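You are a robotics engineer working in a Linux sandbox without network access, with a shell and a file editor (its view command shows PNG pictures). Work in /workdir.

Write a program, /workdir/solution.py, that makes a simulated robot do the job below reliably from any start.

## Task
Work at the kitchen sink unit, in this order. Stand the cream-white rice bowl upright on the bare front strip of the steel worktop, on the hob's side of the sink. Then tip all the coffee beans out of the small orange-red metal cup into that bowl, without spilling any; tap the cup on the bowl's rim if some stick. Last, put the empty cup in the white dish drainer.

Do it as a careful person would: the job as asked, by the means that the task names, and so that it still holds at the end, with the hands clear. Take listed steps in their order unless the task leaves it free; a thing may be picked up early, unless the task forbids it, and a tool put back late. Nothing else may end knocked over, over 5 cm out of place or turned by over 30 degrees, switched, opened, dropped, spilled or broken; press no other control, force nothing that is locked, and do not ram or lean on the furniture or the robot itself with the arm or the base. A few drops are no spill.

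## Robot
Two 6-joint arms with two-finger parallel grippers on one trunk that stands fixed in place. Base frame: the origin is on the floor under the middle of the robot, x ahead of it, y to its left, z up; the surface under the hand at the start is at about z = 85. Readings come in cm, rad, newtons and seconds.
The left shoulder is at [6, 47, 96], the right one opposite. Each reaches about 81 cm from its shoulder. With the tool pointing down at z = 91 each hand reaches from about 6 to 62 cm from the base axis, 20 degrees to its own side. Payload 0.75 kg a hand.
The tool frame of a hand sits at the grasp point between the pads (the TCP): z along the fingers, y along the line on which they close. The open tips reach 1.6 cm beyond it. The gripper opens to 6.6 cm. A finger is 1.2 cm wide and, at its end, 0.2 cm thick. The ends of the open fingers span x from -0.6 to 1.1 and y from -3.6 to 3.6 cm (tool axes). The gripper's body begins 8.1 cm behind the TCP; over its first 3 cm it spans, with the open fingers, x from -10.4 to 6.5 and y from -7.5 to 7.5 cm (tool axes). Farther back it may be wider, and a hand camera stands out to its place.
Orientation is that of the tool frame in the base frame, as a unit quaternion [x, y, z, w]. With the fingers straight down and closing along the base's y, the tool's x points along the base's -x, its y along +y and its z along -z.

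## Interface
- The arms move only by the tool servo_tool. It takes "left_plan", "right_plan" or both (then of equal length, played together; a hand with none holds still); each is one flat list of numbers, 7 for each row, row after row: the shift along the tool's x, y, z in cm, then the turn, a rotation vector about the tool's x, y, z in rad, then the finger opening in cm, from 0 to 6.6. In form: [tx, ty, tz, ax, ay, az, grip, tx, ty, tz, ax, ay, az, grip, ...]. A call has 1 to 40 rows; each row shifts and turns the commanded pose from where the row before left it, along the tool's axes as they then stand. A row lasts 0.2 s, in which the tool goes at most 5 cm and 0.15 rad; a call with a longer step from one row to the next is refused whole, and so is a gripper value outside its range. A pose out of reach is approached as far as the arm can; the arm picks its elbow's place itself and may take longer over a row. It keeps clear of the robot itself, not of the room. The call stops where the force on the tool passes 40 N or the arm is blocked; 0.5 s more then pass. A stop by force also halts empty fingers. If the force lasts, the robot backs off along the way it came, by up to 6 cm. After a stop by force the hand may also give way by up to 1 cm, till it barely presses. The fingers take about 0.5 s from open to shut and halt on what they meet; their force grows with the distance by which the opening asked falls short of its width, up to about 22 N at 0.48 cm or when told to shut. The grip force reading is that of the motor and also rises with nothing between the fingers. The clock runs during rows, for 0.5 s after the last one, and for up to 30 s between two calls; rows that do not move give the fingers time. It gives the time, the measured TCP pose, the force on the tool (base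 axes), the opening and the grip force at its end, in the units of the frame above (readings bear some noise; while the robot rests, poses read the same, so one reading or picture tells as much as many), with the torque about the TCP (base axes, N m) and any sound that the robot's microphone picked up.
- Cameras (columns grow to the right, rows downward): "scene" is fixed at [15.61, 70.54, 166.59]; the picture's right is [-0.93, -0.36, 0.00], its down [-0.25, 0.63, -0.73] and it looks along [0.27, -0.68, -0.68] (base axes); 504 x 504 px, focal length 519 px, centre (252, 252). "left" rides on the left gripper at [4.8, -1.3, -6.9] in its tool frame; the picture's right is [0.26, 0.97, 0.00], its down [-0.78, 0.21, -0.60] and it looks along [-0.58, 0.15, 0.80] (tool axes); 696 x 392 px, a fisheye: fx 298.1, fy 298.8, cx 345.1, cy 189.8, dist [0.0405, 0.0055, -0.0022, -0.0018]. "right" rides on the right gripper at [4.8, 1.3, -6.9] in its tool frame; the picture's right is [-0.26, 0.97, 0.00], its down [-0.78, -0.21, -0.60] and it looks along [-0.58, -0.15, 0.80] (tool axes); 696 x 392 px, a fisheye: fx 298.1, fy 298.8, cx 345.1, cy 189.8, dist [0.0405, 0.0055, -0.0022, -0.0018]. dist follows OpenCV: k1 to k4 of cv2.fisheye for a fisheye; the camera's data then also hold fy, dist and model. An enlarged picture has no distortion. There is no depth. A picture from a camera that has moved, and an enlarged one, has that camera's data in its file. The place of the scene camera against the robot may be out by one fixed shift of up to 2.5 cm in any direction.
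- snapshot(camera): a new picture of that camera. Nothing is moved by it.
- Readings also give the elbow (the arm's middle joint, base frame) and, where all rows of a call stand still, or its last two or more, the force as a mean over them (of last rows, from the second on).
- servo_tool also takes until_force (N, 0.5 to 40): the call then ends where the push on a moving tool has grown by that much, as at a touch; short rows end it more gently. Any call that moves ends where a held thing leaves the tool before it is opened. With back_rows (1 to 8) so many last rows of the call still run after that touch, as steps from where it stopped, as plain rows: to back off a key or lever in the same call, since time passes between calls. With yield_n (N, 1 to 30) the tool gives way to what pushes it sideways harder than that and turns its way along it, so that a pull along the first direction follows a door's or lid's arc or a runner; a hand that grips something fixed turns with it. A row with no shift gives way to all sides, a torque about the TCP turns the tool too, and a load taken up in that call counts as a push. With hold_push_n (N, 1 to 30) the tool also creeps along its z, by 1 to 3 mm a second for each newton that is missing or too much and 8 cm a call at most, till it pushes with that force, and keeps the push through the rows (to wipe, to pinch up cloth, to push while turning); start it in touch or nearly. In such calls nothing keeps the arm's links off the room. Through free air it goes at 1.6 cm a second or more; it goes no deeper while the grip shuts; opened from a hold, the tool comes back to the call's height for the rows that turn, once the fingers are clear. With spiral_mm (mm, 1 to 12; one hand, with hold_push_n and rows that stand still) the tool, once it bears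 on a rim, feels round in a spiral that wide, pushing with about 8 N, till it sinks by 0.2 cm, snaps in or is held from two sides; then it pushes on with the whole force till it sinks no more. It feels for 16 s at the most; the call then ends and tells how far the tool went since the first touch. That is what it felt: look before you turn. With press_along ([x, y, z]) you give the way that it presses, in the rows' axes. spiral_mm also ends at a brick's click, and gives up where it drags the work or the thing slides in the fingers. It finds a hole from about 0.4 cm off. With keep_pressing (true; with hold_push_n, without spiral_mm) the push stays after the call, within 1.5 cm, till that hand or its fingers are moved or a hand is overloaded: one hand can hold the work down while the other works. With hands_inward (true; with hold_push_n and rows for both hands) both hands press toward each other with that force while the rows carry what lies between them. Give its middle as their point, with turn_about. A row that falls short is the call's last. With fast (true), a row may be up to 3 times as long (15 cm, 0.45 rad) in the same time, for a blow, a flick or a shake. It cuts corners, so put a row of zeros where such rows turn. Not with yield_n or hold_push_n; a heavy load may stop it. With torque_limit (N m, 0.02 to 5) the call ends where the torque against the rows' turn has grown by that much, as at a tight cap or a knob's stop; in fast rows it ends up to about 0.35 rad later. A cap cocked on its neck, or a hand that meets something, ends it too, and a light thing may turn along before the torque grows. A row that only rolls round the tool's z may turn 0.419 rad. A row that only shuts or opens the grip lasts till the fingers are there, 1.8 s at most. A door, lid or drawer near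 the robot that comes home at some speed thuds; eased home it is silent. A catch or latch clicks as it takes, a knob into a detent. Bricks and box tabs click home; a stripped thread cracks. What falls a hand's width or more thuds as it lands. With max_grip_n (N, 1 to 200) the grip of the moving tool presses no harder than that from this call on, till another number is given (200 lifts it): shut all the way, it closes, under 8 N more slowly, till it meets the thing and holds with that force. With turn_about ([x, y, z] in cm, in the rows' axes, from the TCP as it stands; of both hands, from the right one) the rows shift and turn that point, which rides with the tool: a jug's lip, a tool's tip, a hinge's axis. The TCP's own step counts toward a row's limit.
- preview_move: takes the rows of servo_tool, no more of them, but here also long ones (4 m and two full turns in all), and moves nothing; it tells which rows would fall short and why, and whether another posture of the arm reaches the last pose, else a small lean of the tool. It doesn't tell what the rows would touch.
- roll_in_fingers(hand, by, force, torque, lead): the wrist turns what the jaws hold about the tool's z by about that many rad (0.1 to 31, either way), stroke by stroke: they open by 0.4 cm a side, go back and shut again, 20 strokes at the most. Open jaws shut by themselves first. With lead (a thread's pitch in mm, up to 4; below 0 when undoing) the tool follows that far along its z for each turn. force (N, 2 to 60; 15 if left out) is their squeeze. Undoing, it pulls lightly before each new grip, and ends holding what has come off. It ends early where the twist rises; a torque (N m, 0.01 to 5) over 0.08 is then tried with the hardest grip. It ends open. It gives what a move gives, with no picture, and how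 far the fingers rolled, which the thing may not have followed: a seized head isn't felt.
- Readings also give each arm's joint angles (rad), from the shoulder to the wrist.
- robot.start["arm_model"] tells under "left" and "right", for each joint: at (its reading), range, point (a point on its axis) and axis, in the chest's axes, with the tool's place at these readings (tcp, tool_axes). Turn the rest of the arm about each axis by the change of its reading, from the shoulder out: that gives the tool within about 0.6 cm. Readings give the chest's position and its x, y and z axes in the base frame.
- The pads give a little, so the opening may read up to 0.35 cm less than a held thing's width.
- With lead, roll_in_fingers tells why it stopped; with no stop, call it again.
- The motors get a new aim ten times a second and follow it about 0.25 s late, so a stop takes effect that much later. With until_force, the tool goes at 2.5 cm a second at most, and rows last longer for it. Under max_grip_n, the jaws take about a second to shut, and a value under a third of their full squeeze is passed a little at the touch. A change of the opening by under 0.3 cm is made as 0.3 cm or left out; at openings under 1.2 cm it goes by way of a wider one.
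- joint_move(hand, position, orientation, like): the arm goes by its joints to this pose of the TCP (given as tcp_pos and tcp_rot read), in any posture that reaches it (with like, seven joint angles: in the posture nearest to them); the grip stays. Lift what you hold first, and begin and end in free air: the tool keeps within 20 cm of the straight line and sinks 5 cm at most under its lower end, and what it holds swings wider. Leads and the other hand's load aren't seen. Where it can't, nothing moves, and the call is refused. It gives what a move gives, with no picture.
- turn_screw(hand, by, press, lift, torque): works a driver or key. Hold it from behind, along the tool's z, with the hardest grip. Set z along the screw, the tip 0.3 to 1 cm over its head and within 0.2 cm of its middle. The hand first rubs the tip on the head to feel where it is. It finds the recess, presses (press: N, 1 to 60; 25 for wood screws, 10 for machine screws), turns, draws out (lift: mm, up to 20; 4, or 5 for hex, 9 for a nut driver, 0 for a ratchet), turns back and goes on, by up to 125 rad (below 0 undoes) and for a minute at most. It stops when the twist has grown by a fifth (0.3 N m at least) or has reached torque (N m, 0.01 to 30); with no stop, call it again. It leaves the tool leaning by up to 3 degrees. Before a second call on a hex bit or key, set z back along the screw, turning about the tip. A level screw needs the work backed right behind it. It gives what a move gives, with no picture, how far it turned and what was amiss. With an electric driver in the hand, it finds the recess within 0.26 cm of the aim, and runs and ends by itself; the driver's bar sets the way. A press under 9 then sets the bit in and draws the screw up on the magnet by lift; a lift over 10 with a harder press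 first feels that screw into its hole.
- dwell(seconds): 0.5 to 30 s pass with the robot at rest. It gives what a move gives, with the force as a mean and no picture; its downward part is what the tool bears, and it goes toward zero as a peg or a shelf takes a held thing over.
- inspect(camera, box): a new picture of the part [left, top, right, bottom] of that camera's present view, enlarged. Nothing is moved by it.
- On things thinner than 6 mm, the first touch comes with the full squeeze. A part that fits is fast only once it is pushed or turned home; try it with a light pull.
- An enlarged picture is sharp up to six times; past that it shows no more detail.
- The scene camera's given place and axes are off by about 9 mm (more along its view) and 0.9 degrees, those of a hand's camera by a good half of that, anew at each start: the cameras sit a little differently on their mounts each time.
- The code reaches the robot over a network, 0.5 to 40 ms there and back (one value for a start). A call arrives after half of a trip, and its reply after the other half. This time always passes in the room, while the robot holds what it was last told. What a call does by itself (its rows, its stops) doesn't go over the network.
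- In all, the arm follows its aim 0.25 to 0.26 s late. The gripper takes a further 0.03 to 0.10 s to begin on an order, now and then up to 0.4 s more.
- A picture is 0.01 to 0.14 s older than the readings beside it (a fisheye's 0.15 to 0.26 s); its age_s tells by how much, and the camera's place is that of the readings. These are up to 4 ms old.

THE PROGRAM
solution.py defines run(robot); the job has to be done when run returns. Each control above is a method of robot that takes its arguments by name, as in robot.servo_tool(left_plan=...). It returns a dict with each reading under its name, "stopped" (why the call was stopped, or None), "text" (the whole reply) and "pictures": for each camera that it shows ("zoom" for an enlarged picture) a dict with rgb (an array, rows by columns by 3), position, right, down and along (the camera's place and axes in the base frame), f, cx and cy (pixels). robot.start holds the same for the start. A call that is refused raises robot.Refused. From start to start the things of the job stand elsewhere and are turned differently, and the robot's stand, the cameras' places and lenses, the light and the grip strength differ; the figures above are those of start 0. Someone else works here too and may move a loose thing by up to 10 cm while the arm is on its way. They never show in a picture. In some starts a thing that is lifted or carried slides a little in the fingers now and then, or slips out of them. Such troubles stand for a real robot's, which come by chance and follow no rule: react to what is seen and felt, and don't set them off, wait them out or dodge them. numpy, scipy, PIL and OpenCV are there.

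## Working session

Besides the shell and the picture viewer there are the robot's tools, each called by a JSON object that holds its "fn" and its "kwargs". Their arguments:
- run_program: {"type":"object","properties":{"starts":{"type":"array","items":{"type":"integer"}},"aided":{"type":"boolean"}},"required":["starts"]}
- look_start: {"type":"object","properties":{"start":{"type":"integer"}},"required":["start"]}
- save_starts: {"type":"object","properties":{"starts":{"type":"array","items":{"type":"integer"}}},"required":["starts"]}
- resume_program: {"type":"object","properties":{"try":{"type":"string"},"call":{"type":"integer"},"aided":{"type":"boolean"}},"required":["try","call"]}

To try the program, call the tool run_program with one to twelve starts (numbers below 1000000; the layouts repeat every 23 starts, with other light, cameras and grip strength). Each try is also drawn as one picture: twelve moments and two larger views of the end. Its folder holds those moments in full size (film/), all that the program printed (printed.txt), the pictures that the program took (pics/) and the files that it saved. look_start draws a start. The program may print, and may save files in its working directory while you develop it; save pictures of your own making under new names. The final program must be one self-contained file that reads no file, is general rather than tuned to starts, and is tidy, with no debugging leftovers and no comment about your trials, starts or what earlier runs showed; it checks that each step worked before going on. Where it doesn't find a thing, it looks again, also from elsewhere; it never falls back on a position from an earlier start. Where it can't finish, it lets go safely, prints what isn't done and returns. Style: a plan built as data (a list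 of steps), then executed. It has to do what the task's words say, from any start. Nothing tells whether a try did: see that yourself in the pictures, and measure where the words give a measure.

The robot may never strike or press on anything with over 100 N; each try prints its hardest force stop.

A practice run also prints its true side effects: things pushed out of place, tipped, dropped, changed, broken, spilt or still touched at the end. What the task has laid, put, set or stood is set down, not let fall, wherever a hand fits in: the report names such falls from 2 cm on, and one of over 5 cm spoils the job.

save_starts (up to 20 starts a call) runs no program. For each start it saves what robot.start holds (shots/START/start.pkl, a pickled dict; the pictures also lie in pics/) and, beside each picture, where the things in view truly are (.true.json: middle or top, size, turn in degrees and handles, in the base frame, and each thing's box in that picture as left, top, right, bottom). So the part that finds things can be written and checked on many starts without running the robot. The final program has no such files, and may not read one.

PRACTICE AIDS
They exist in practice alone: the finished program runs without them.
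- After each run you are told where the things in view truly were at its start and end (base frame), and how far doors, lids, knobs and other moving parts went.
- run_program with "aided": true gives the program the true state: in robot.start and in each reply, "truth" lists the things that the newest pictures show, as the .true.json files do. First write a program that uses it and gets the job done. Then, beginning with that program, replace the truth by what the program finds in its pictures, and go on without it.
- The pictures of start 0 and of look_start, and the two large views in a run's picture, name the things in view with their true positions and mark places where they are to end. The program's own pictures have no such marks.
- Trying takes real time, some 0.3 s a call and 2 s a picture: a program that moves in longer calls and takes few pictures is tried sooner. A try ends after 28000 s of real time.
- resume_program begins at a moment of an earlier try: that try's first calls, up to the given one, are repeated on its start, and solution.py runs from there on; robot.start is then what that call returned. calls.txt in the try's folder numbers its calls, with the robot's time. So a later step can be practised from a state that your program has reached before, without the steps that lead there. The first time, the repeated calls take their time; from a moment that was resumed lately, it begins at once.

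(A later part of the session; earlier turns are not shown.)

View /workdir/pics/sheet_r.png

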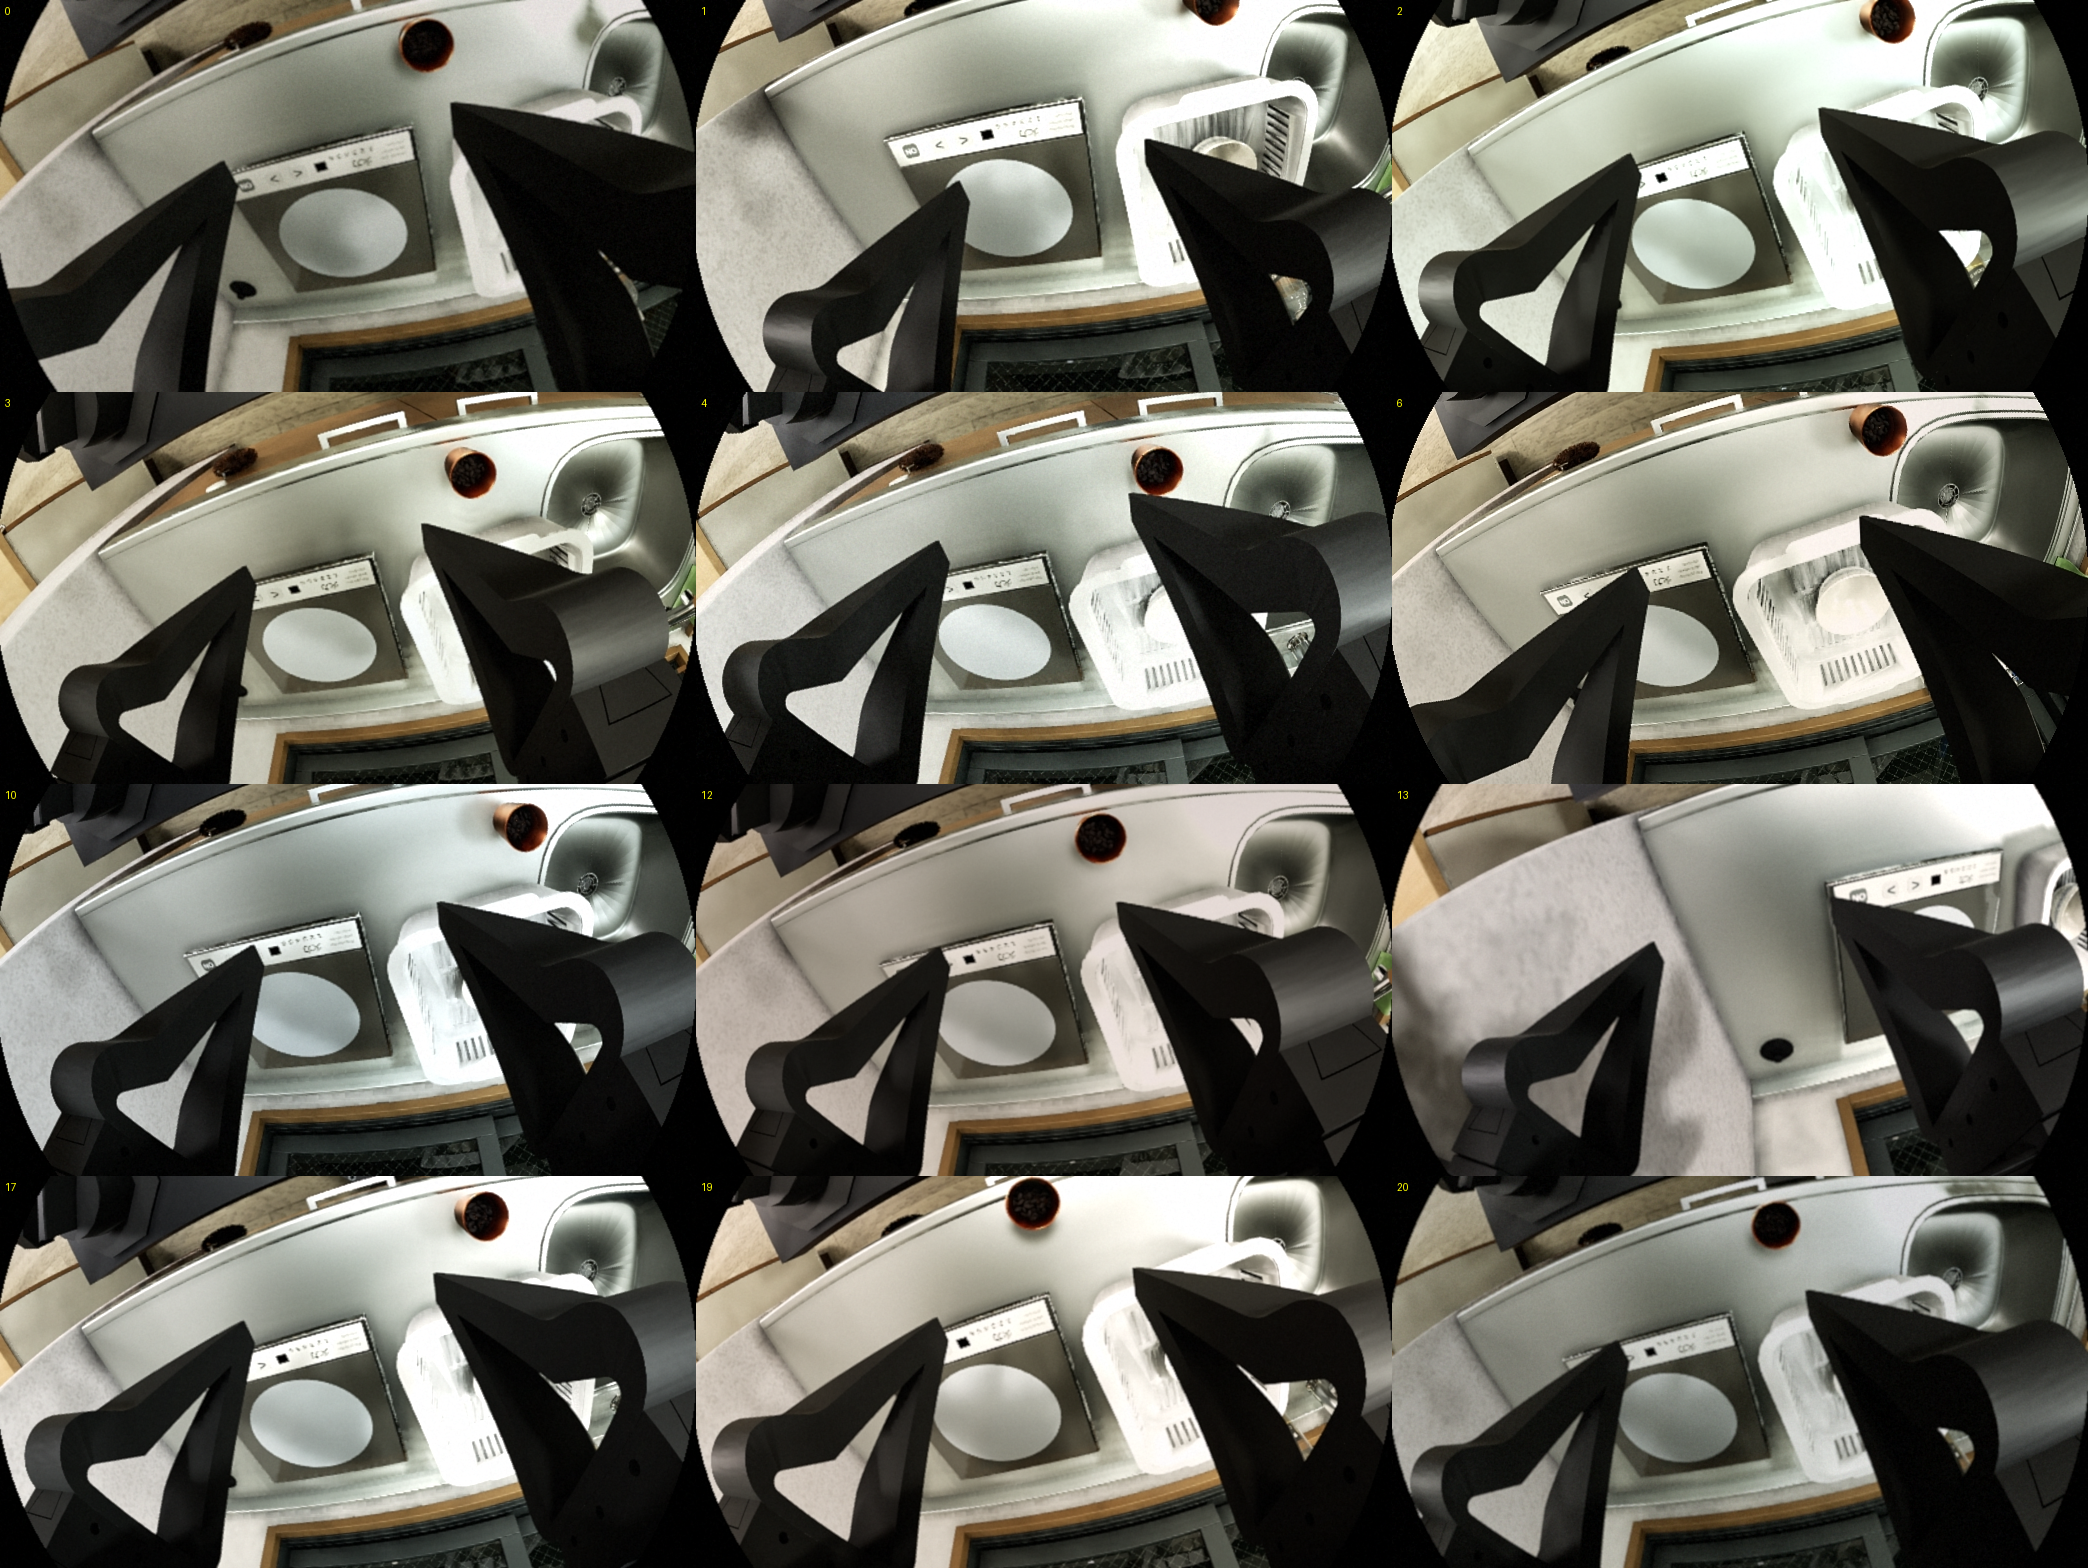

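View /workdir/pics/sheet2.png

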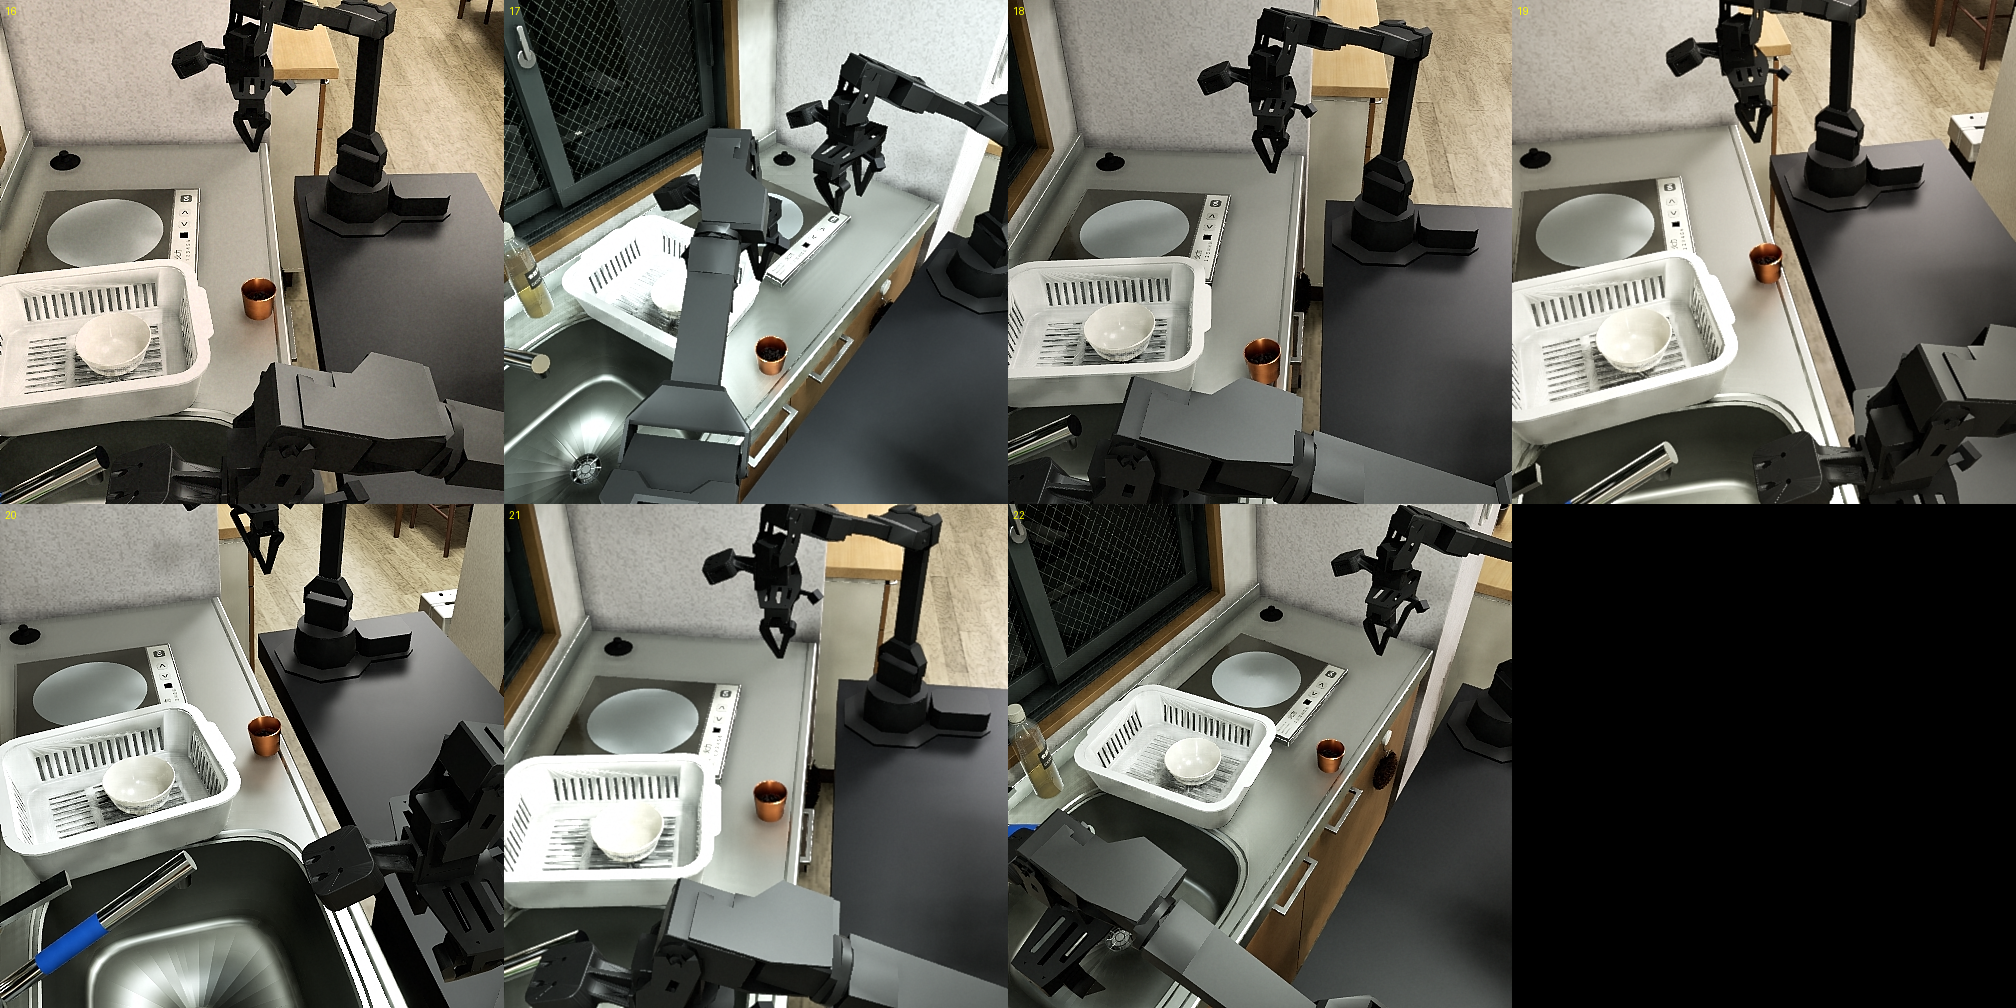

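```bash
cd /workdir; cat > cams.py <<'E'
import json,pickle,numpy as np
from scipy.spatial.transform import Rotation as Ro
np.set_printoptions(precision=2,suppress=True,linewidth=200)
for s in range(23):
    d=pickle.load(open(f'shots/{s}/start.pkl','rb'))
    h='right'
    R=Ro.from_quat(d[h+'_tcp_rot']).as_matrix();p=np.array(d[h+'_tcp_pos']);c=d['pictures'][h]
    h='left'
    R2=Ro.from_quat(d[h+'_tcp_rot']).as_matrix();p2=np.array(d[h+'_tcp_pos']);c2=d['pictures'][h]
    print(s,R.T@(c['position']-p),R.T@c['along'],R.T@c['right'],c['f'],c['cx'],c['cy'],c['dist'][0],'| L',R2.T@(c2['position']-p2),R2.T@c2['along'])
from PIL import Image
im=Image.new('RGB',(1500,600))
for i,s in enumerate([1,3,4,9,16,18,19,20,21,10]):
    d=pickle.load(open(f'shots/{s}/start.pkl','rb'))
    t=[t for t in json.load(open(f'shots/{s}/pics/000_scene.true.json'))['things'] if t['name']=='coffee bean cup'][0]
    b=t['box'];cx=(b[0]+b[2])//2;cy=(b[1]+b[3])//2
    im.paste(Image.fromarray(d['pictures']['scene']['rgb']).crop((cx-37,cy-37,cx+38,cy+38)).resize((300,300),Image.BICUBIC),(300*(i%5),300*(i//5)))
    print(s,t['tilt'],t['foot_top_z'],t['centre'])
im.save('pics/cups.png')
E
python3 cams.py
```

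```text
0 [ 4.76  1.27 -6.88] [-0.58 -0.15  0.8 ] [-0.25  0.97  0.  ] 298.1 345.1 189.8 0.0405 | L [ 4.66 -1.3  -6.92] [-0.58  0.15  0.8 ]
1 [ 4.77  1.26 -6.88] [-0.58 -0.15  0.8 ] [-0.25  0.97  0.  ] 298.1 345.1 189.8 0.0405 | L [ 4.71 -1.33 -6.94] [-0.58  0.15  0.8 ]
2 [ 4.82  1.28 -6.89] [-0.58 -0.15  0.8 ] [-0.26  0.97 -0.  ] 298.1 345.1 189.8 0.0405 | L [ 4.85 -1.21 -6.92] [-0.58  0.15  0.8 ]
3 [ 4.74  1.25 -6.88] [-0.58 -0.15  0.8 ] [-0.25  0.97  0.  ] 298.1 345.1 189.8 0.0405 | L [ 4.69 -1.34 -6.91] [-0.58  0.15  0.8 ]
4 [ 4.75  1.3  -6.86] [-0.58 -0.15  0.8 ] [-0.26  0.97  0.  ] 298.1 345.1 189.8 0.0405 | L [ 4.74 -1.18 -6.92] [-0.58  0.15  0.8 ]
5 [ 4.74  1.26 -6.87] [-0.58 -0.15  0.8 ] [-0.26  0.97 -0.  ] 298.1 345.1 189.8 0.0405 | L [ 4.68 -1.27 -6.94] [-0.58  0.15  0.8 ]
6 [ 4.76  1.29 -6.93] [-0.57 -0.15  0.8 ] [-0.26  0.97 -0.  ] 298.1 345.1 189.8 0.0405 | L [ 4.77 -1.23 -6.94] [-0.58  0.15  0.8 ]
7 [ 4.74  1.29 -6.88] [-0.58 -0.15  0.8 ] [-0.25  0.97  0.  ] 298.1 345.1 189.8 0.0405 | L [ 4.66 -1.28 -6.91] [-0.58  0.15  0.8 ]
8 [ 4.81  1.29 -6.86] [-0.58 -0.15  0.8 ] [-0.25  0.97  0.  ] 298.1 345.1 189.8 0.0405 | L [ 4.92 -1.27 -6.89] [-0.58  0.15  0.8 ]
9 [ 4.78  1.23 -6.87] [-0.58 -0.15  0.8 ] [-0.26  0.97 -0.  ] 298.1 345.1 189.8 0.0405 | L [ 4.75 -1.33 -6.92] [-0.58  0.15  0.8 ]
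10 [ 4.77  1.28 -6.87] [-0.58 -0.15  0.8 ] [-0.26  0.97 -0.  ] 298.1 345.1 189.8 0.0405 | L [ 4.68 -1.22 -6.92] [-0.58  0.15  0.8 ]
11 [ 4.74  1.26 -6.86] [-0.58 -0.15  0.8 ] [-0.26  0.97  0.  ] 298.1 345.1 189.8 0.0405 | L [ 4.72 -1.29 -6.93] [-0.58  0.15  0.8 ]
12 [ 4.79  1.25 -6.91] [-0.58 -0.16  0.8 ] [-0.26  0.97  0.  ] 298.1 345.1 189.8 0.0405 | L [ 4.73 -1.36 -6.94] [-0.58  0.15  0.8 ]
13 [ 4.75  1.24 -6.87] [-0.58 -0.15  0.8 ] [-0.26  0.97  0.  ] 298.1 345.1 189.8 0.0405 | L [ 4.71 -1.31 -6.93] [-0.58  0.15  0.8 ]
14 [ 4.48  1.26 -6.48] [-0.58 -0.15  0.8 ] [-0.26  0.97 -0.  ] 298.1 345.1 189.8 0.0405 | L [ 4.69 -1.19 -6.92] [-0.58  0.15  0.8 ]
15 [ 4.82  1.29 -6.87] [-0.58 -0.15  0.8 ] [-0.26  0.97 -0.  ] 298.1 345.1 189.8 0.0405 | L [ 4.87 -1.19 -6.92] [-0.58  0.15  0.8 ]
16 [ 4.77  1.34 -6.85] [-0.58 -0.15  0.8 ] [-0.26  0.97  0.  ] 298.1 345.1 189.8 0.0405 | L [ 4.79 -1.16 -6.94] [-0.58  0.15  0.8 ]
17 [ 4.77  1.26 -6.9 ] [-0.58 -0.15  0.8 ] [-0.26  0.97  0.  ] 298.1 345.1 189.8 0.0405 | L [ 4.82 -1.33 -6.95] [-0.58  0.15  0.8 ]
18 [ 4.75  1.27 -6.91] [-0.58 -0.15  0.8 ] [-0.26  0.97 -0.  ] 298.1 345.1 189.8 0.0405 | L [ 4.71 -1.27 -6.92] [-0.58  0.15  0.8 ]
19 [ 4.77  1.31 -6.89] [-0.58 -0.15  0.8 ] [-0.26  0.97  0.  ] 298.1 345.1 189.8 0.0405 | L [ 4.7  -1.22 -6.92] [-0.58  0.15  0.8 ]
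20 [ 4.75  1.23 -6.89] [-0.58 -0.15  0.8 ] [-0.26  0.97 -0.  ] 298.1 345.1 189.8 0.0405 | L [ 4.71 -1.35 -6.94] [-0.58  0.15  0.8 ]
21 [ 4.76  1.28 -6.9 ] [-0.58 -0.15  0.8 ] [-0.26  0.97 -0.  ] 298.1 345.1 189.8 0.0405 | L [ 4.69 -1.26 -6.93] [-0.58  0.15  0.8 ]
22 [ 4.79  1.27 -6.88] [-0.58 -0.15  0.8 ] [-0.26  0.97 -0.  ] 298.1 345.1 189.8 0.0405 | L [ 4.89 -1.22 -6.9 ] [-0.58  0.15  0.8 ]
1 5 [84.8, 90.6] [27.3, 0.9, 87.7]
3 0 [85.0, 90.0] [33.8, -0.7, 87.5]
4 0 [85.0, 90.0] [33.6, -4.1, 87.5]
9 6 [84.9, 90.6] [31.6, -4.0, 87.8]
16 0 [85.0, 90.0] [28.1, -14.6, 87.5]
18 5 [84.9, 90.5] [27.2, -4.7, 87.7]
19 6 [84.9, 90.6] [26.8, -18.7, 87.8]
20 5 [84.9, 90.5] [27.4, -17.2, 87.7]
21 0 [85.0, 90.0] [29.1, -14.4, 87.5]
10 0 [85.0, 90.0] [29.3, 6.6, 87.5]
```

View /workdir/pics/cups.png

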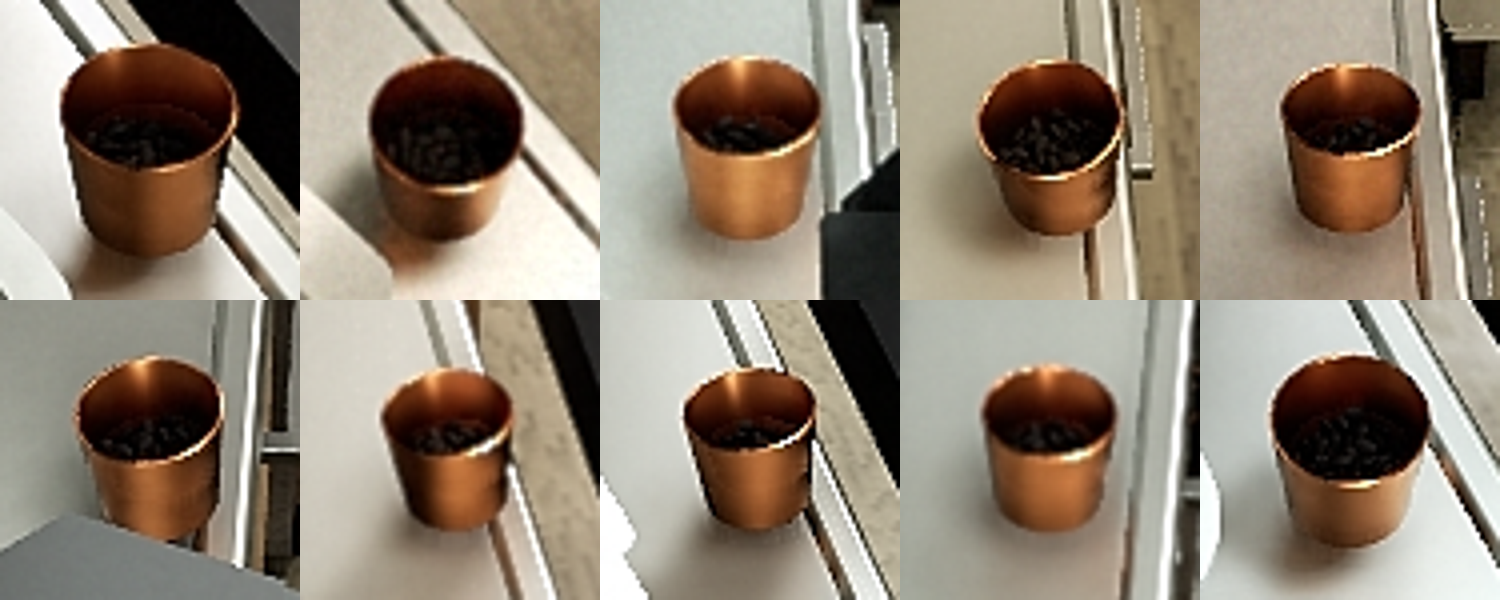

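```bash
cd /workdir; mkdir -p dev; cat > dev/base0.py <<'E'
import numpy as np, pickle, cv2
from scipy.spatial.transform import Rotation as Ro
np.set_printoptions(precision=2,suppress=True,linewidth=200)
def tool(yaw,lean=0.,roll=0.):
    """fingers down, leaning forward by lean (deg) along yaw"""
    return Ro.from_euler('z',yaw,degrees=True).as_matrix()@Ro.from_euler('y',180-lean,degrees=True).as_matrix()@Ro.from_euler('z',roll,degrees=True).as_matrix()
LOG=[]
class Arm:
    def __init__(s,robot,h):
        s.r=robot;s.h=h;s.read(robot.start);s.cp=s.p.copy();s.cR=s.R.copy();s.g=6.6
    def read(s,d):
        s.d=d;s.p=np.array(d[s.h+'_tcp_pos']);s.R=Ro.from_quat(d[s.h+'_tcp_rot']).as_matrix()
    def go(s,p,R=None,g=None,step=3.,rs=.12,hold=0,tag='',**kw):
        p=np.array(p,float);R=s.cR if R is None else R;g=s.g if g is None else g
        rv=Ro.from_matrix(s.cR.T@R).as_rotvec()
        n=max(1,int(np.ceil(max(np.linalg.norm(p-s.cp)/step,np.linalg.norm(rv)/rs))))
        rows=[];Rk=s.cR
        for i in range(n):
            rows+=list(Rk.T@(p-s.cp)/n)+list(rv/n)+[g];Rk=Rk@Ro.from_rotvec(rv/n).as_matrix()
        rows+=([0]*6+[g])*hold
        d=s.r.servo_tool(**{s.h+'_plan':[float(x) for x in rows]},**kw);s.read(d);s.cp=p;s.cR=R;s.g=g
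        print(tag,'t',d['t'],'cmd',p,'err',s.p-p,'rot',np.degrees(Ro.from_matrix(s.R@R.T).as_rotvec()),'F',d[s.h+'_wrist_force'],'gap',d[s.h+'_finger_gap'],d['stopped'],list(d.get('pictures',{})))
        return d
    def snap(s,tag,cam=None):
        d=s.r.snapshot(camera=cam or s.h);LOG.append((tag,d,s.d));return d
def dump():
    pickle.dump(LOG,open('log.pkl','wb'))
def truth(d,name):
    for t in d.get('truth',[]):
        if t['name']==name:return t
E
cat dev/base0.py - > solution.py <<'E'
def run(robot):
    print(robot.start.keys()); print(robot.start.get('truth'))
    a=Arm(robot,'right')
    d=a.go([36,-25,110],tool(0));print(d['text'])
    d=a.snap('g66');print(d.keys(),d['text'])
    for g in (4.5,2.5,0.):
        a.go(a.cp,g=g,hold=2);a.snap('g%d'%(g*10))
    a.go(a.cp,g=6.6,hold=2)
    for i in range(3): a.go(a.cp)
    for i in range(4): a.go(a.cp+[0.2,0,0])
    for i in range(4): a.go(a.cp+[0,0.2,0])
    for i in range(4): a.go(a.cp+[0,0,0.2])
    a.go([36,-25,100],tool(0));a.snap('low')
    robot.inspect(camera='scene',box=[240,60,440,260])
    a.go([36,-25,100],tool(90));a.snap('low90')
    robot.inspect(camera='scene',box=[240,60,440,260])
    a.go([45,-8,108],tool(45,20));a.snap('bowl')
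    a.go([49,-4,102],tool(45,30));a.snap('bowl2')
    a.go([33,-15,108],tool(45,0));a.snap('cup')
    a.go([33,-13,98],tool(0,0));a.snap('cup2')
    a.go([26,-13,97],tool(0,45));a.snap('cup3');a.snap('s','scene')
    dump()
E
```

```text
(no output)
```

{"fn": "run_program", "kwargs": {"starts": [0], "aided": true}}

```text
start 0: the program ran to its end; ended at 33 s after 41 calls; force stops 0; side effects: none; picture: runs/004_start0/film.png
truly, at the start (base frame, cm): rice bowl middle [56.0, 2.9, 89.0], turned 0.0 degrees; steel worktop top [37.0, -28.0, 85.0], turned 0.0 degrees; coffee bean cup middle [33.0, -12.7, 87.5], turned -54.0 degrees; dish drainer middle [59.7, 2.7, 90.1], turned 8.0 degrees; induction hob lower button middle [46.7, -33.2, 86.6], slid to -0.0 (shut 0.0, open 0.2); induction hob higher button middle [46.7, -37.2, 86.6], slid to -0.0 (shut 0.0, open 0.2); kitchen tap spout middle [63.8, 34.3, 97.7], turned to 0.0 degrees (shut -35.0, open 35.0); induction hob power button middle [46.7, -42.2, 86.6], slid to -0.0 (shut 0.0, open 0.2)
truly, at the end (base frame, cm): rice bowl middle [56.0, 2.9, 89.0], turned 0.0 degrees; steel worktop top [37.0, -28.0, 85.0], turned 0.0 degrees; coffee bean cup middle [33.0, -12.7, 87.5], turned -54.0 degrees; dish drainer middle [59.7, 2.7, 90.1], turned 8.0 degrees; induction hob lower button middle [46.7, -33.2, 86.6], slid to -0.0 (shut 0.0, open 0.2); induction hob higher button middle [46.7, -37.2, 86.6], slid to -0.0 (shut 0.0, open 0.2); induction hob power button middle [46.7, -42.2, 86.6], slid to -0.0 (shut 0.0, open 0.2); drip tub middle [59.7, 2.7, 89.6], turned 8.0 degrees; kitchen tap spout middle [63.8, 34.3, 97.7], turned to 0.0 degrees (shut -35.0, open 35.0)
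truly, parts that move: induction hob lower button slides from 0 (shut) to 2 (open) mm: -0 at the start, -0 to -0 on the way, -0 at the end; induction hob higher button slides from 0 (shut) to 2 (open) mm: -0 at the start, -0 to -0 on the way, -0 at the end; kitchen tap spout turns from -35 (shut) to 35 (open) degrees: 0 at the start, 0 to 0 on the way, 0 at the end; induction hob power button slides from 0 (shut) to 2 (open) mm: -0 at the start, -0 to -0 on the way, -0 at the end
0.07 0.04] rot [-0.11  0.23  0.34] F [-0.3, 0.1, -0.6] gap 6.54 None []
 t 9.1 cmd [ 36. -25. 110.] err [0.05 0.09 0.05] rot [-0.11  0.23  0.34] F [0.0, 0.2, -0.9] gap 6.54 None []
 t 9.8 cmd [ 36. -25. 110.] err [0.05 0.08 0.05] rot [-0.11  0.23  0.34] F [-1.2, -0.1, -0.3] gap 6.54 None []
 t 10.6 cmd [ 36.2 -25.  110. ] err [-0.06 -0.01  0.06] rot [-0.11  0.23  0.23] F [1.5, 0.9, 3.3] gap 6.54 None []
 t 11.3 cmd [ 36.4 -25.  110. ] err [-0.21 -0.09  0.06] rot [-0.    0.23  0.23] F [-5.3, -4.4, -2.9] gap 6.54 None []
 t 12.0 cmd [ 36.6 -25.  110. ] err [-0.33 -0.08  0.09] rot [-0.    0.11  0.23] F [-11.0, -7.4, -5.9] gap 6.54 None []
 t 12.8 cmd [ 36.8 -25.  110. ] err [-0.29 -0.09  0.12] rot [0.11 0.   0.23] F [-11.3, -6.5, -7.6] gap 6.54 None []
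 t 13.5 cmd [ 36.8 -24.8 110. ] err [-0.18 -0.2   0.06] rot [0.11 0.   0.23] F [-10.4, -7.4, -8.5] gap 6.54 None []
 t 14.2 cmd [ 36.8 -24.6 110. ] err [-0.09 -0.33  0.12] rot [ 0.23 -0.11  0.34] F [-11.1, -8.5, -8.6] gap 6.54 None []
 t 14.9 cmd [ 36.8 -24.4 110. ] err [-0.09 -0.26  0.07] rot [ 0.11 -0.11  0.34] F [-10.4, -8.4, -8.7] gap 6.54 None []
 t 15.7 cmd [ 36.8 -24.2 110. ] err [-0.02 -0.26  0.09] rot [ 0.23 -0.11  0.34] F [-11.5, -8.1, -8.4] gap 6.54 None []
 t 16.4 cmd [ 36.8 -24.2 110.2] err [-0.07 -0.25  0.14] rot [ 0.23 -0.11  0.34] F [-9.8, -8.8, -8.6] gap 6.54 None []
 t 17.1 cmd [ 36.8 -24.2 110.4] err [-0.07 -0.23  0.14] rot [ 0.23 -0.11  0.34] F [-10.8, -8.4, -10.8] gap 6.54 None []
 t 17.9 cmd [ 36.8 -24.2 110.6] err [-0.06 -0.22  0.18] rot [ 0.23 -0.11  0.34] F [-10.6, -8.4, -9.3] gap 6.54 None []
 t 18.6 cmd [ 36.8 -24.2 110.8] err [-0.1  -0.22  0.12] rot [ 0.23 -0.11  0.34] F [-9.7, -8.5, -8.6] gap 6.54 None []
 t 19.9 cmd [ 36. -25. 100.] err [ 0.05 -0.11 -0.42] rot [-0.57  1.15  0.34] F [12.8, 8.8, 2.1] gap 6.54 None []
 t 23.3 cmd [ 36. -25. 100.] err [ 0.11  0.03 -0.54] rot [-0.24  0.73 -0.32] F [4.4, 1.9, -3.2] gap 6.54 None []
 t 25.5 cmd [ 45.  -8. 108.] err [-0.16 -0.27  0.02] rot [0.05 0.18 0.4 ] F [-14.6, -15.1, -7.6] gap 6.54 None []
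 t 26.7 cmd [ 49.  -4. 102.] err [ 0.02 -0.1   0.61] rot [ 0.06  0.18 -0.05] F [2.2, 1.8, 6.3] gap 6.54 None []
 t 28.6 cmd [ 33. -15. 108.] err [ 0.35  0.23 -0.85] rot [-0.54  0.4   0.18] F [12.1, 13.0, 5.1] gap 6.54 None []
 t 30.6 cmd [ 33. -13.  98.] err [ 0.08 -0.06  0.61] rot [ 0.46 -0.23  0.23] F [1.5, -1.3, 5.9] gap 6.54 None []
 t 32.6 cmd [ 26. -13.  97.] err [-0.01  0.13 -0.37] rot [-0.23  0.44 -0.34] F [2.5, 8.7, -0.5] gap 6.54 None []
```

```bash
cd /workdir; ls runs/004_start0 runs/004_start0/pics | head -60; head -c 3500 runs/004_start0/printed.txt | cut -c1-700; cat > dev/sheet.py <<'E'
import sys,glob
from PIL import Image, ImageDraw
def sheet(files,out,cols=3,scale=1.0,labels=None):
    ims=[Image.open(f).convert('RGB') if isinstance(f,str) else Image.fromarray(f) for f in files]
    w=int(max(i.width for i in ims)*scale);h=int(max(i.height for i in ims)*scale)
    S=Image.new('RGB',(w*cols,h*((len(ims)+cols-1)//cols)))
    for k,(i,f) in enumerate(zip(ims,files)):
        i=i.resize((int(i.width*scale),int(i.height*scale)),Image.LANCZOS)
        ImageDraw.Draw(i).text((4,4),labels[k] if labels else (f.split('/')[-1] if isinstance(f,str) else str(k)),fill=(255,255,0))
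        S.paste(i,(w*(k%cols),h*(k//cols)))
    S.save(out)
if __name__=='__main__':
    sheet(sys.argv[4:],sys.argv[1],int(sys.argv[2]),float(sys.argv[3]))
E
python3 dev/sheet.py pics/a.png 3 0.9 $(ls runs/004_start0/pics/*right.png | tail -n +2)
```

```text
runs/004_start0:
calls.txt
film
film.png
log.pkl
pics
printed.txt
solution.py

runs/004_start0/pics:
000_left.json
000_left.png
000_right.json
000_right.png
000_scene.json
000_scene.png
002_right.json
002_right.png
004_right.json
004_right.png
006_right.json
006_right.png
009_right.json
009_right.png
029_right.json
029_right.png
030_zoom.json
030_zoom.png
033_right.json
033_right.png
034_zoom.json
034_zoom.png
036_right.json
036_right.png
038_right.json
038_right.png
041_right.json
041_right.png
043_right.json
043_right.png
045_right.json
045_right.png
046_scene.json
046_scene.png
dict_keys(['stopped', 'text', 't', 'left_tcp_pos', 'left_tcp_rot', 'left_wrist_force', 'left_ft_torque', 'left_finger_gap', 'left_grasp_force', 'left_joint angles', 'left_elbow', 'right_tcp_pos', 'right_tcp_rot', 'right_wrist_force', 'right_ft_torque', 'right_finger_gap', 'right_grasp_force', 'right_joint angles', 'right_elbow', 'chest position', 'chest axes', 'truth', 'pictures', 'arm_model'])
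[{'name': 'rice bowl', 'centre': [56.0, 2.9, 89.0], 'size': [11.6, 11.6, 5.9], 'yaw': 0.0, 'tilt': 1, 'foot_top_z': [85.9, 92.1]}, {'name': 'steel worktop', 'top': [37.0, -28.0, 85.0], 'size': [11.6, 72.0], 'yaw': 0.0}, {'name': 'coffee bean cup', 'centre': [33.0, -12.7, 87.5], 'size': [6.0, 5.7, 5.0], 'yaw': -54.0, 'tilt': 0, 'foot_top_z': [85.0, 90.0]}, {'name': 'dish drainer', 'centre': [59.7, 2.7, 90.1], 'size': [37.4, 25.0, 8.9], 'yaw': 8.0, 'tilt': 1, 'foot_top_z': [85.4, 94.9]}, {'name': 'induction hob lower button', 'centre': [46.7, -33.2, 86.6], 'handles': [[46.7, -33.2, 86.7]], 'moves': 'slides', 'axis': [0.0, 0.0, -1.0], 'now': -0.0, 'shut_open': [0.0, 0.2]}, {'name': 'induction h
 t 1.4 cmd [ 36. -25. 110.] err [-0.04  0.16  0.28] rot [-0.11  0.23 -0.23] F [5.8, 3.9, 6.0] gap 6.6 None []
t: 1.4
left_tcp_pos: [30.04, 47.03, 116.24]
left_tcp_rot: [0.0, 1.0, -0.001, -0.004]
left_wrist_force: [1.6, -0.6, 0.3]
left_ft_torque: [0.1, -0.12, 0.07]
left_finger_gap: 6.6
left_grasp_force: 0.1
left_joint angles: [-0.003, -0.332, 0.0, 1.566, 0.003, 1.915, -0.003]
left_elbow: [1.91, 47.0, 126.3]
right_tcp_pos: [35.96, -24.84, 110.28]
right_tcp_rot: [0.002, 1.0, -0.001, -0.002]
right_wrist_force: [5.8, 3.9, 6.0]
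right_ft_torque: [-0.28, 0.22, -0.03]
right_finger_gap: 6.6
right_grasp_force: 0.0
right_joint angles: [0.637, 0.059, 0.0, 1.356, 0.002, 1.73, 0.639]
right_elbow: [12.2, -42.4, 125.6]
right joints allow a turn about the tool's z of: [2.269, -3.665]
chest position: [0.01, 0.01, 96.0]
chest axes: [[1.0, 0.0, 0.0], [0.0, 1.0, 0.0], [0.0, 0.0, 1.0]]
dict_keys(['stopped', 'text', 'taken', 'truth', 'pictures']) taken
 t 2.7 cmd [ 36. -25. 110.] err [0.07 0.13 0.14] rot [ 0.11  0.23 -0.34] F [5.9, 4.4, 7.0] gap 4.5 None []
 t 3.9 cmd [ 36. -25. 110.] err [0.07 0.09 0.07] rot [0.11 0.34 0.23] F [5.9, 5.5, 6.2] gap 2.5 None []
 t 5.3 cmd [ 36. -25. 110.] err [0.07 0.08 0.05] rot [-0.    0.23  0.23] F [6.1, 3.4, 5.6] gap 0.0 None []
 t 7.7 cmd [ 36. -25. 110.] err [0.07 0.06 0.05] rot [-0.11  0.11  0.34] F [1.1, 0.2, 1.2] gap 6.54 None []
 t 8.4 cmd [ 36. -25. 110.] err [0.06 0.07 0.04] rot [-0.11  0.23  0.34] F [-0.3, 0.1, -0.6] gap 6.54 None []
 t 9.1 cmd [ 36. -25. 110.] err [0.05 0.09 0.05] rot [-0.11  0.23  0.34] F [0.0, 0.2, -0.9] gap 6.54 None []
 t 9.8 cmd [ 36. -25. 110.] err [0.05 0.08 0.05] rot [-0.11  0.23  0.34] F [-1.2, -0.1, -0.3] gap 6.54 None []
 t 10.6 cmd [ 36.2 -25.  110. ] err [-0.06 -0.01  0.06] rot [-0.11  0.23  0.23] F [1.5, 0.9, 3.3] gap 6.54 None []
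 t 11.3 cmd [ 36.4 -25.  
```

View /workdir/pics/a.png

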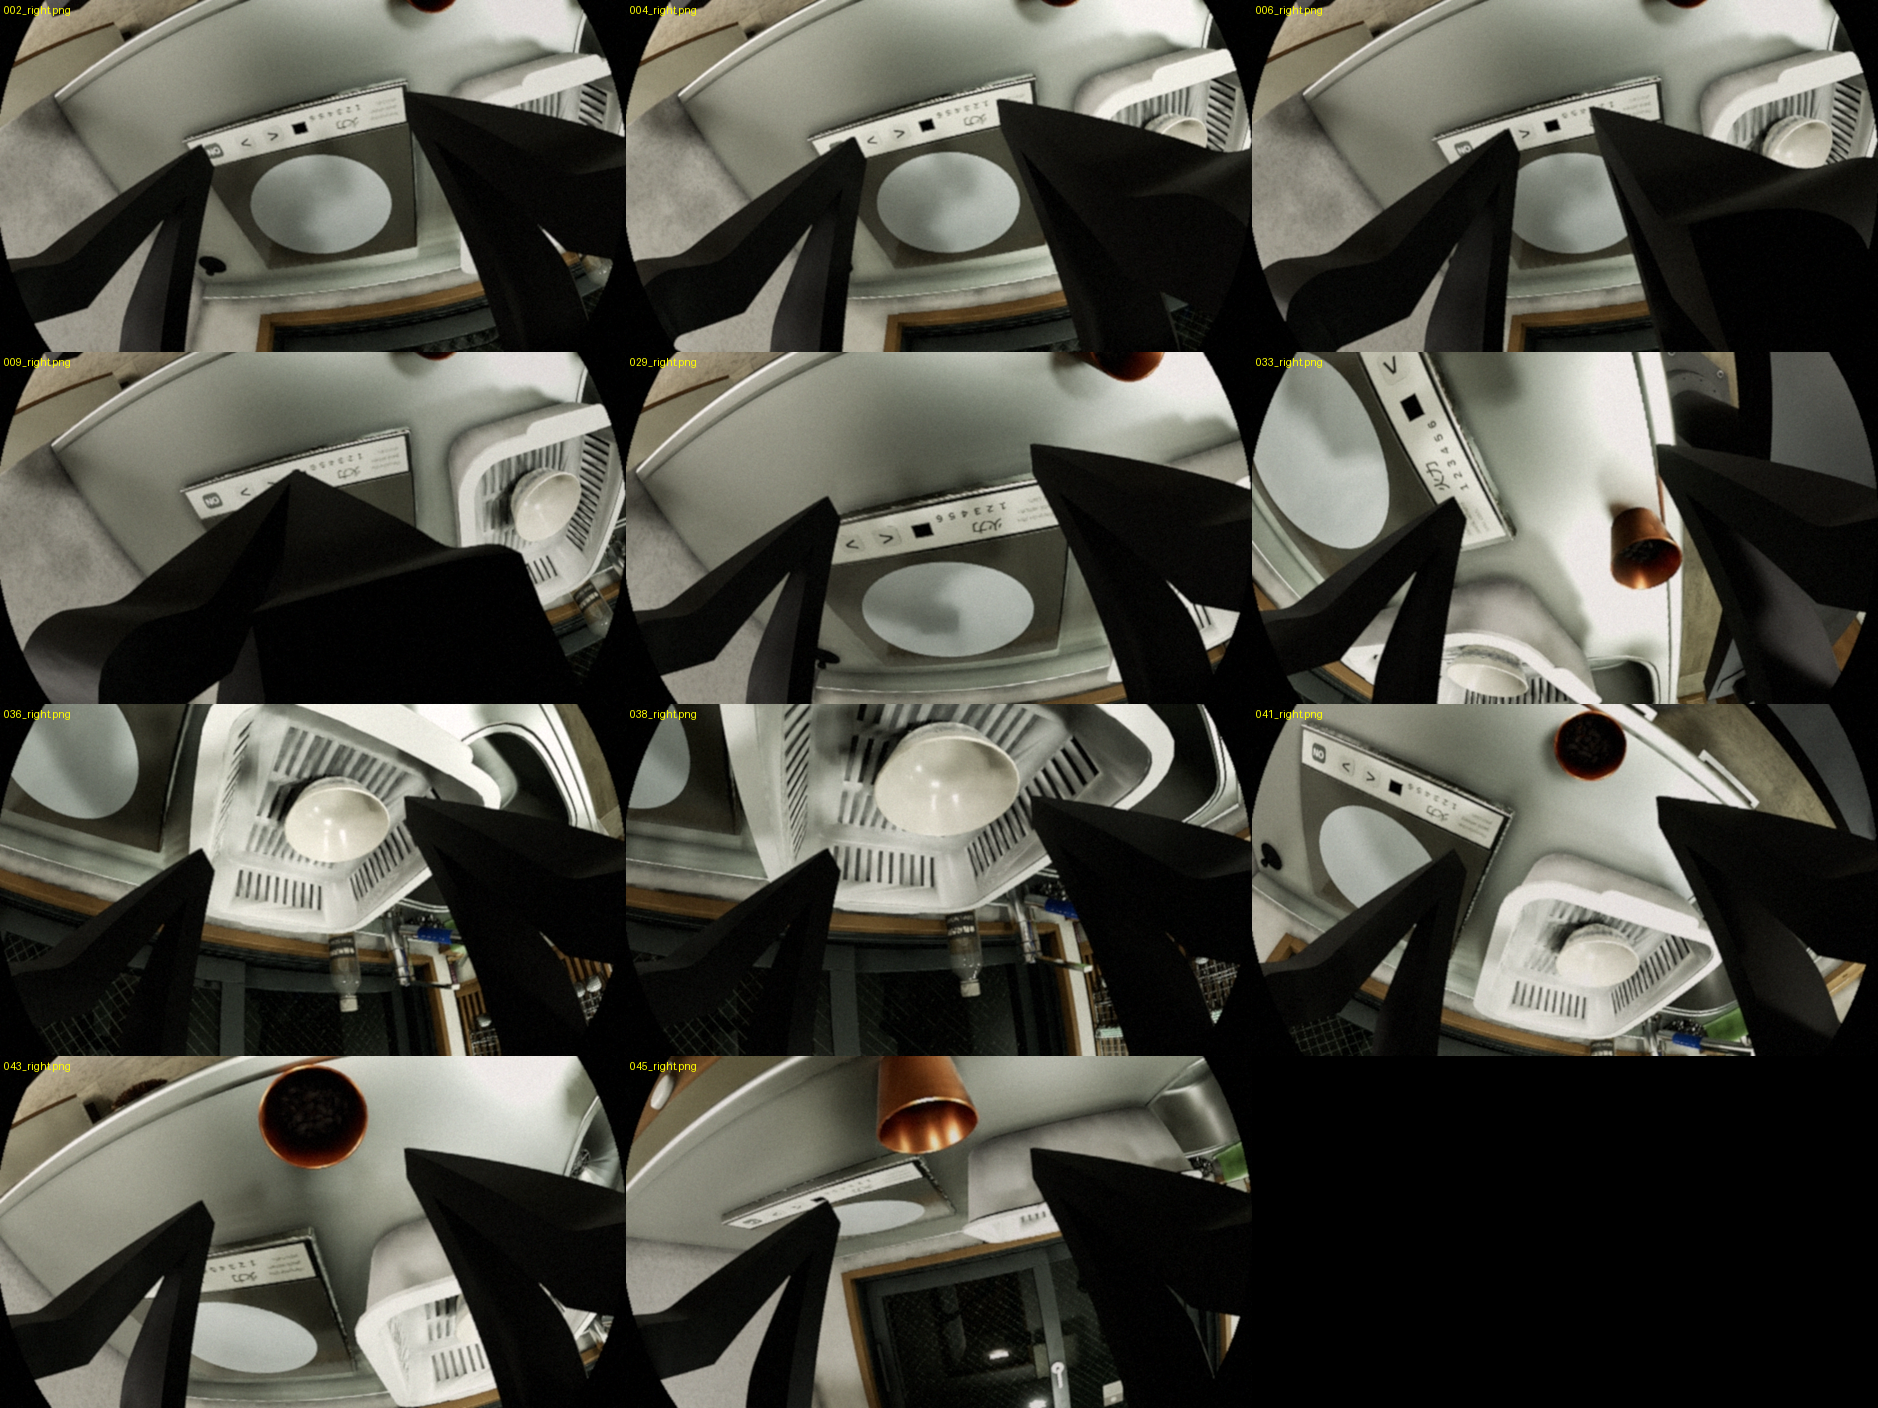

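```bash
cd /workdir; python3 dev/sheet.py pics/a.png 3 1 runs/004_start0/pics/030_zoom.png runs/004_start0/pics/034_zoom.png runs/004_start0/pics/046_scene.png; cat runs/004_start0/pics/030_zoom.json; head -12 runs/004_start0/calls.txt | cut -c1-200
```

```text
{"position": [15.61, 70.54, 166.59], "right": [-0.9323, -0.3616, 0.0], "down": [-0.246, 0.6341, -0.7331], "along": [0.2651, -0.6834, -0.6802], "f": 1307.8, "cx": 30.2, "cy": 483.8, "age_s": 0.027}1 1.4 s servo_tool
2 1.4 s snapshot
3 2.7 s servo_tool
4 2.8 s snapshot
5 3.9 s servo_tool
6 3.9 s snapshot
7 5.3 s servo_tool
8 5.3 s snapshot
9 7.7 s servo_tool
10 8.4 s servo_tool
11 9.1 s servo_tool
12 9.8 s servo_tool
```

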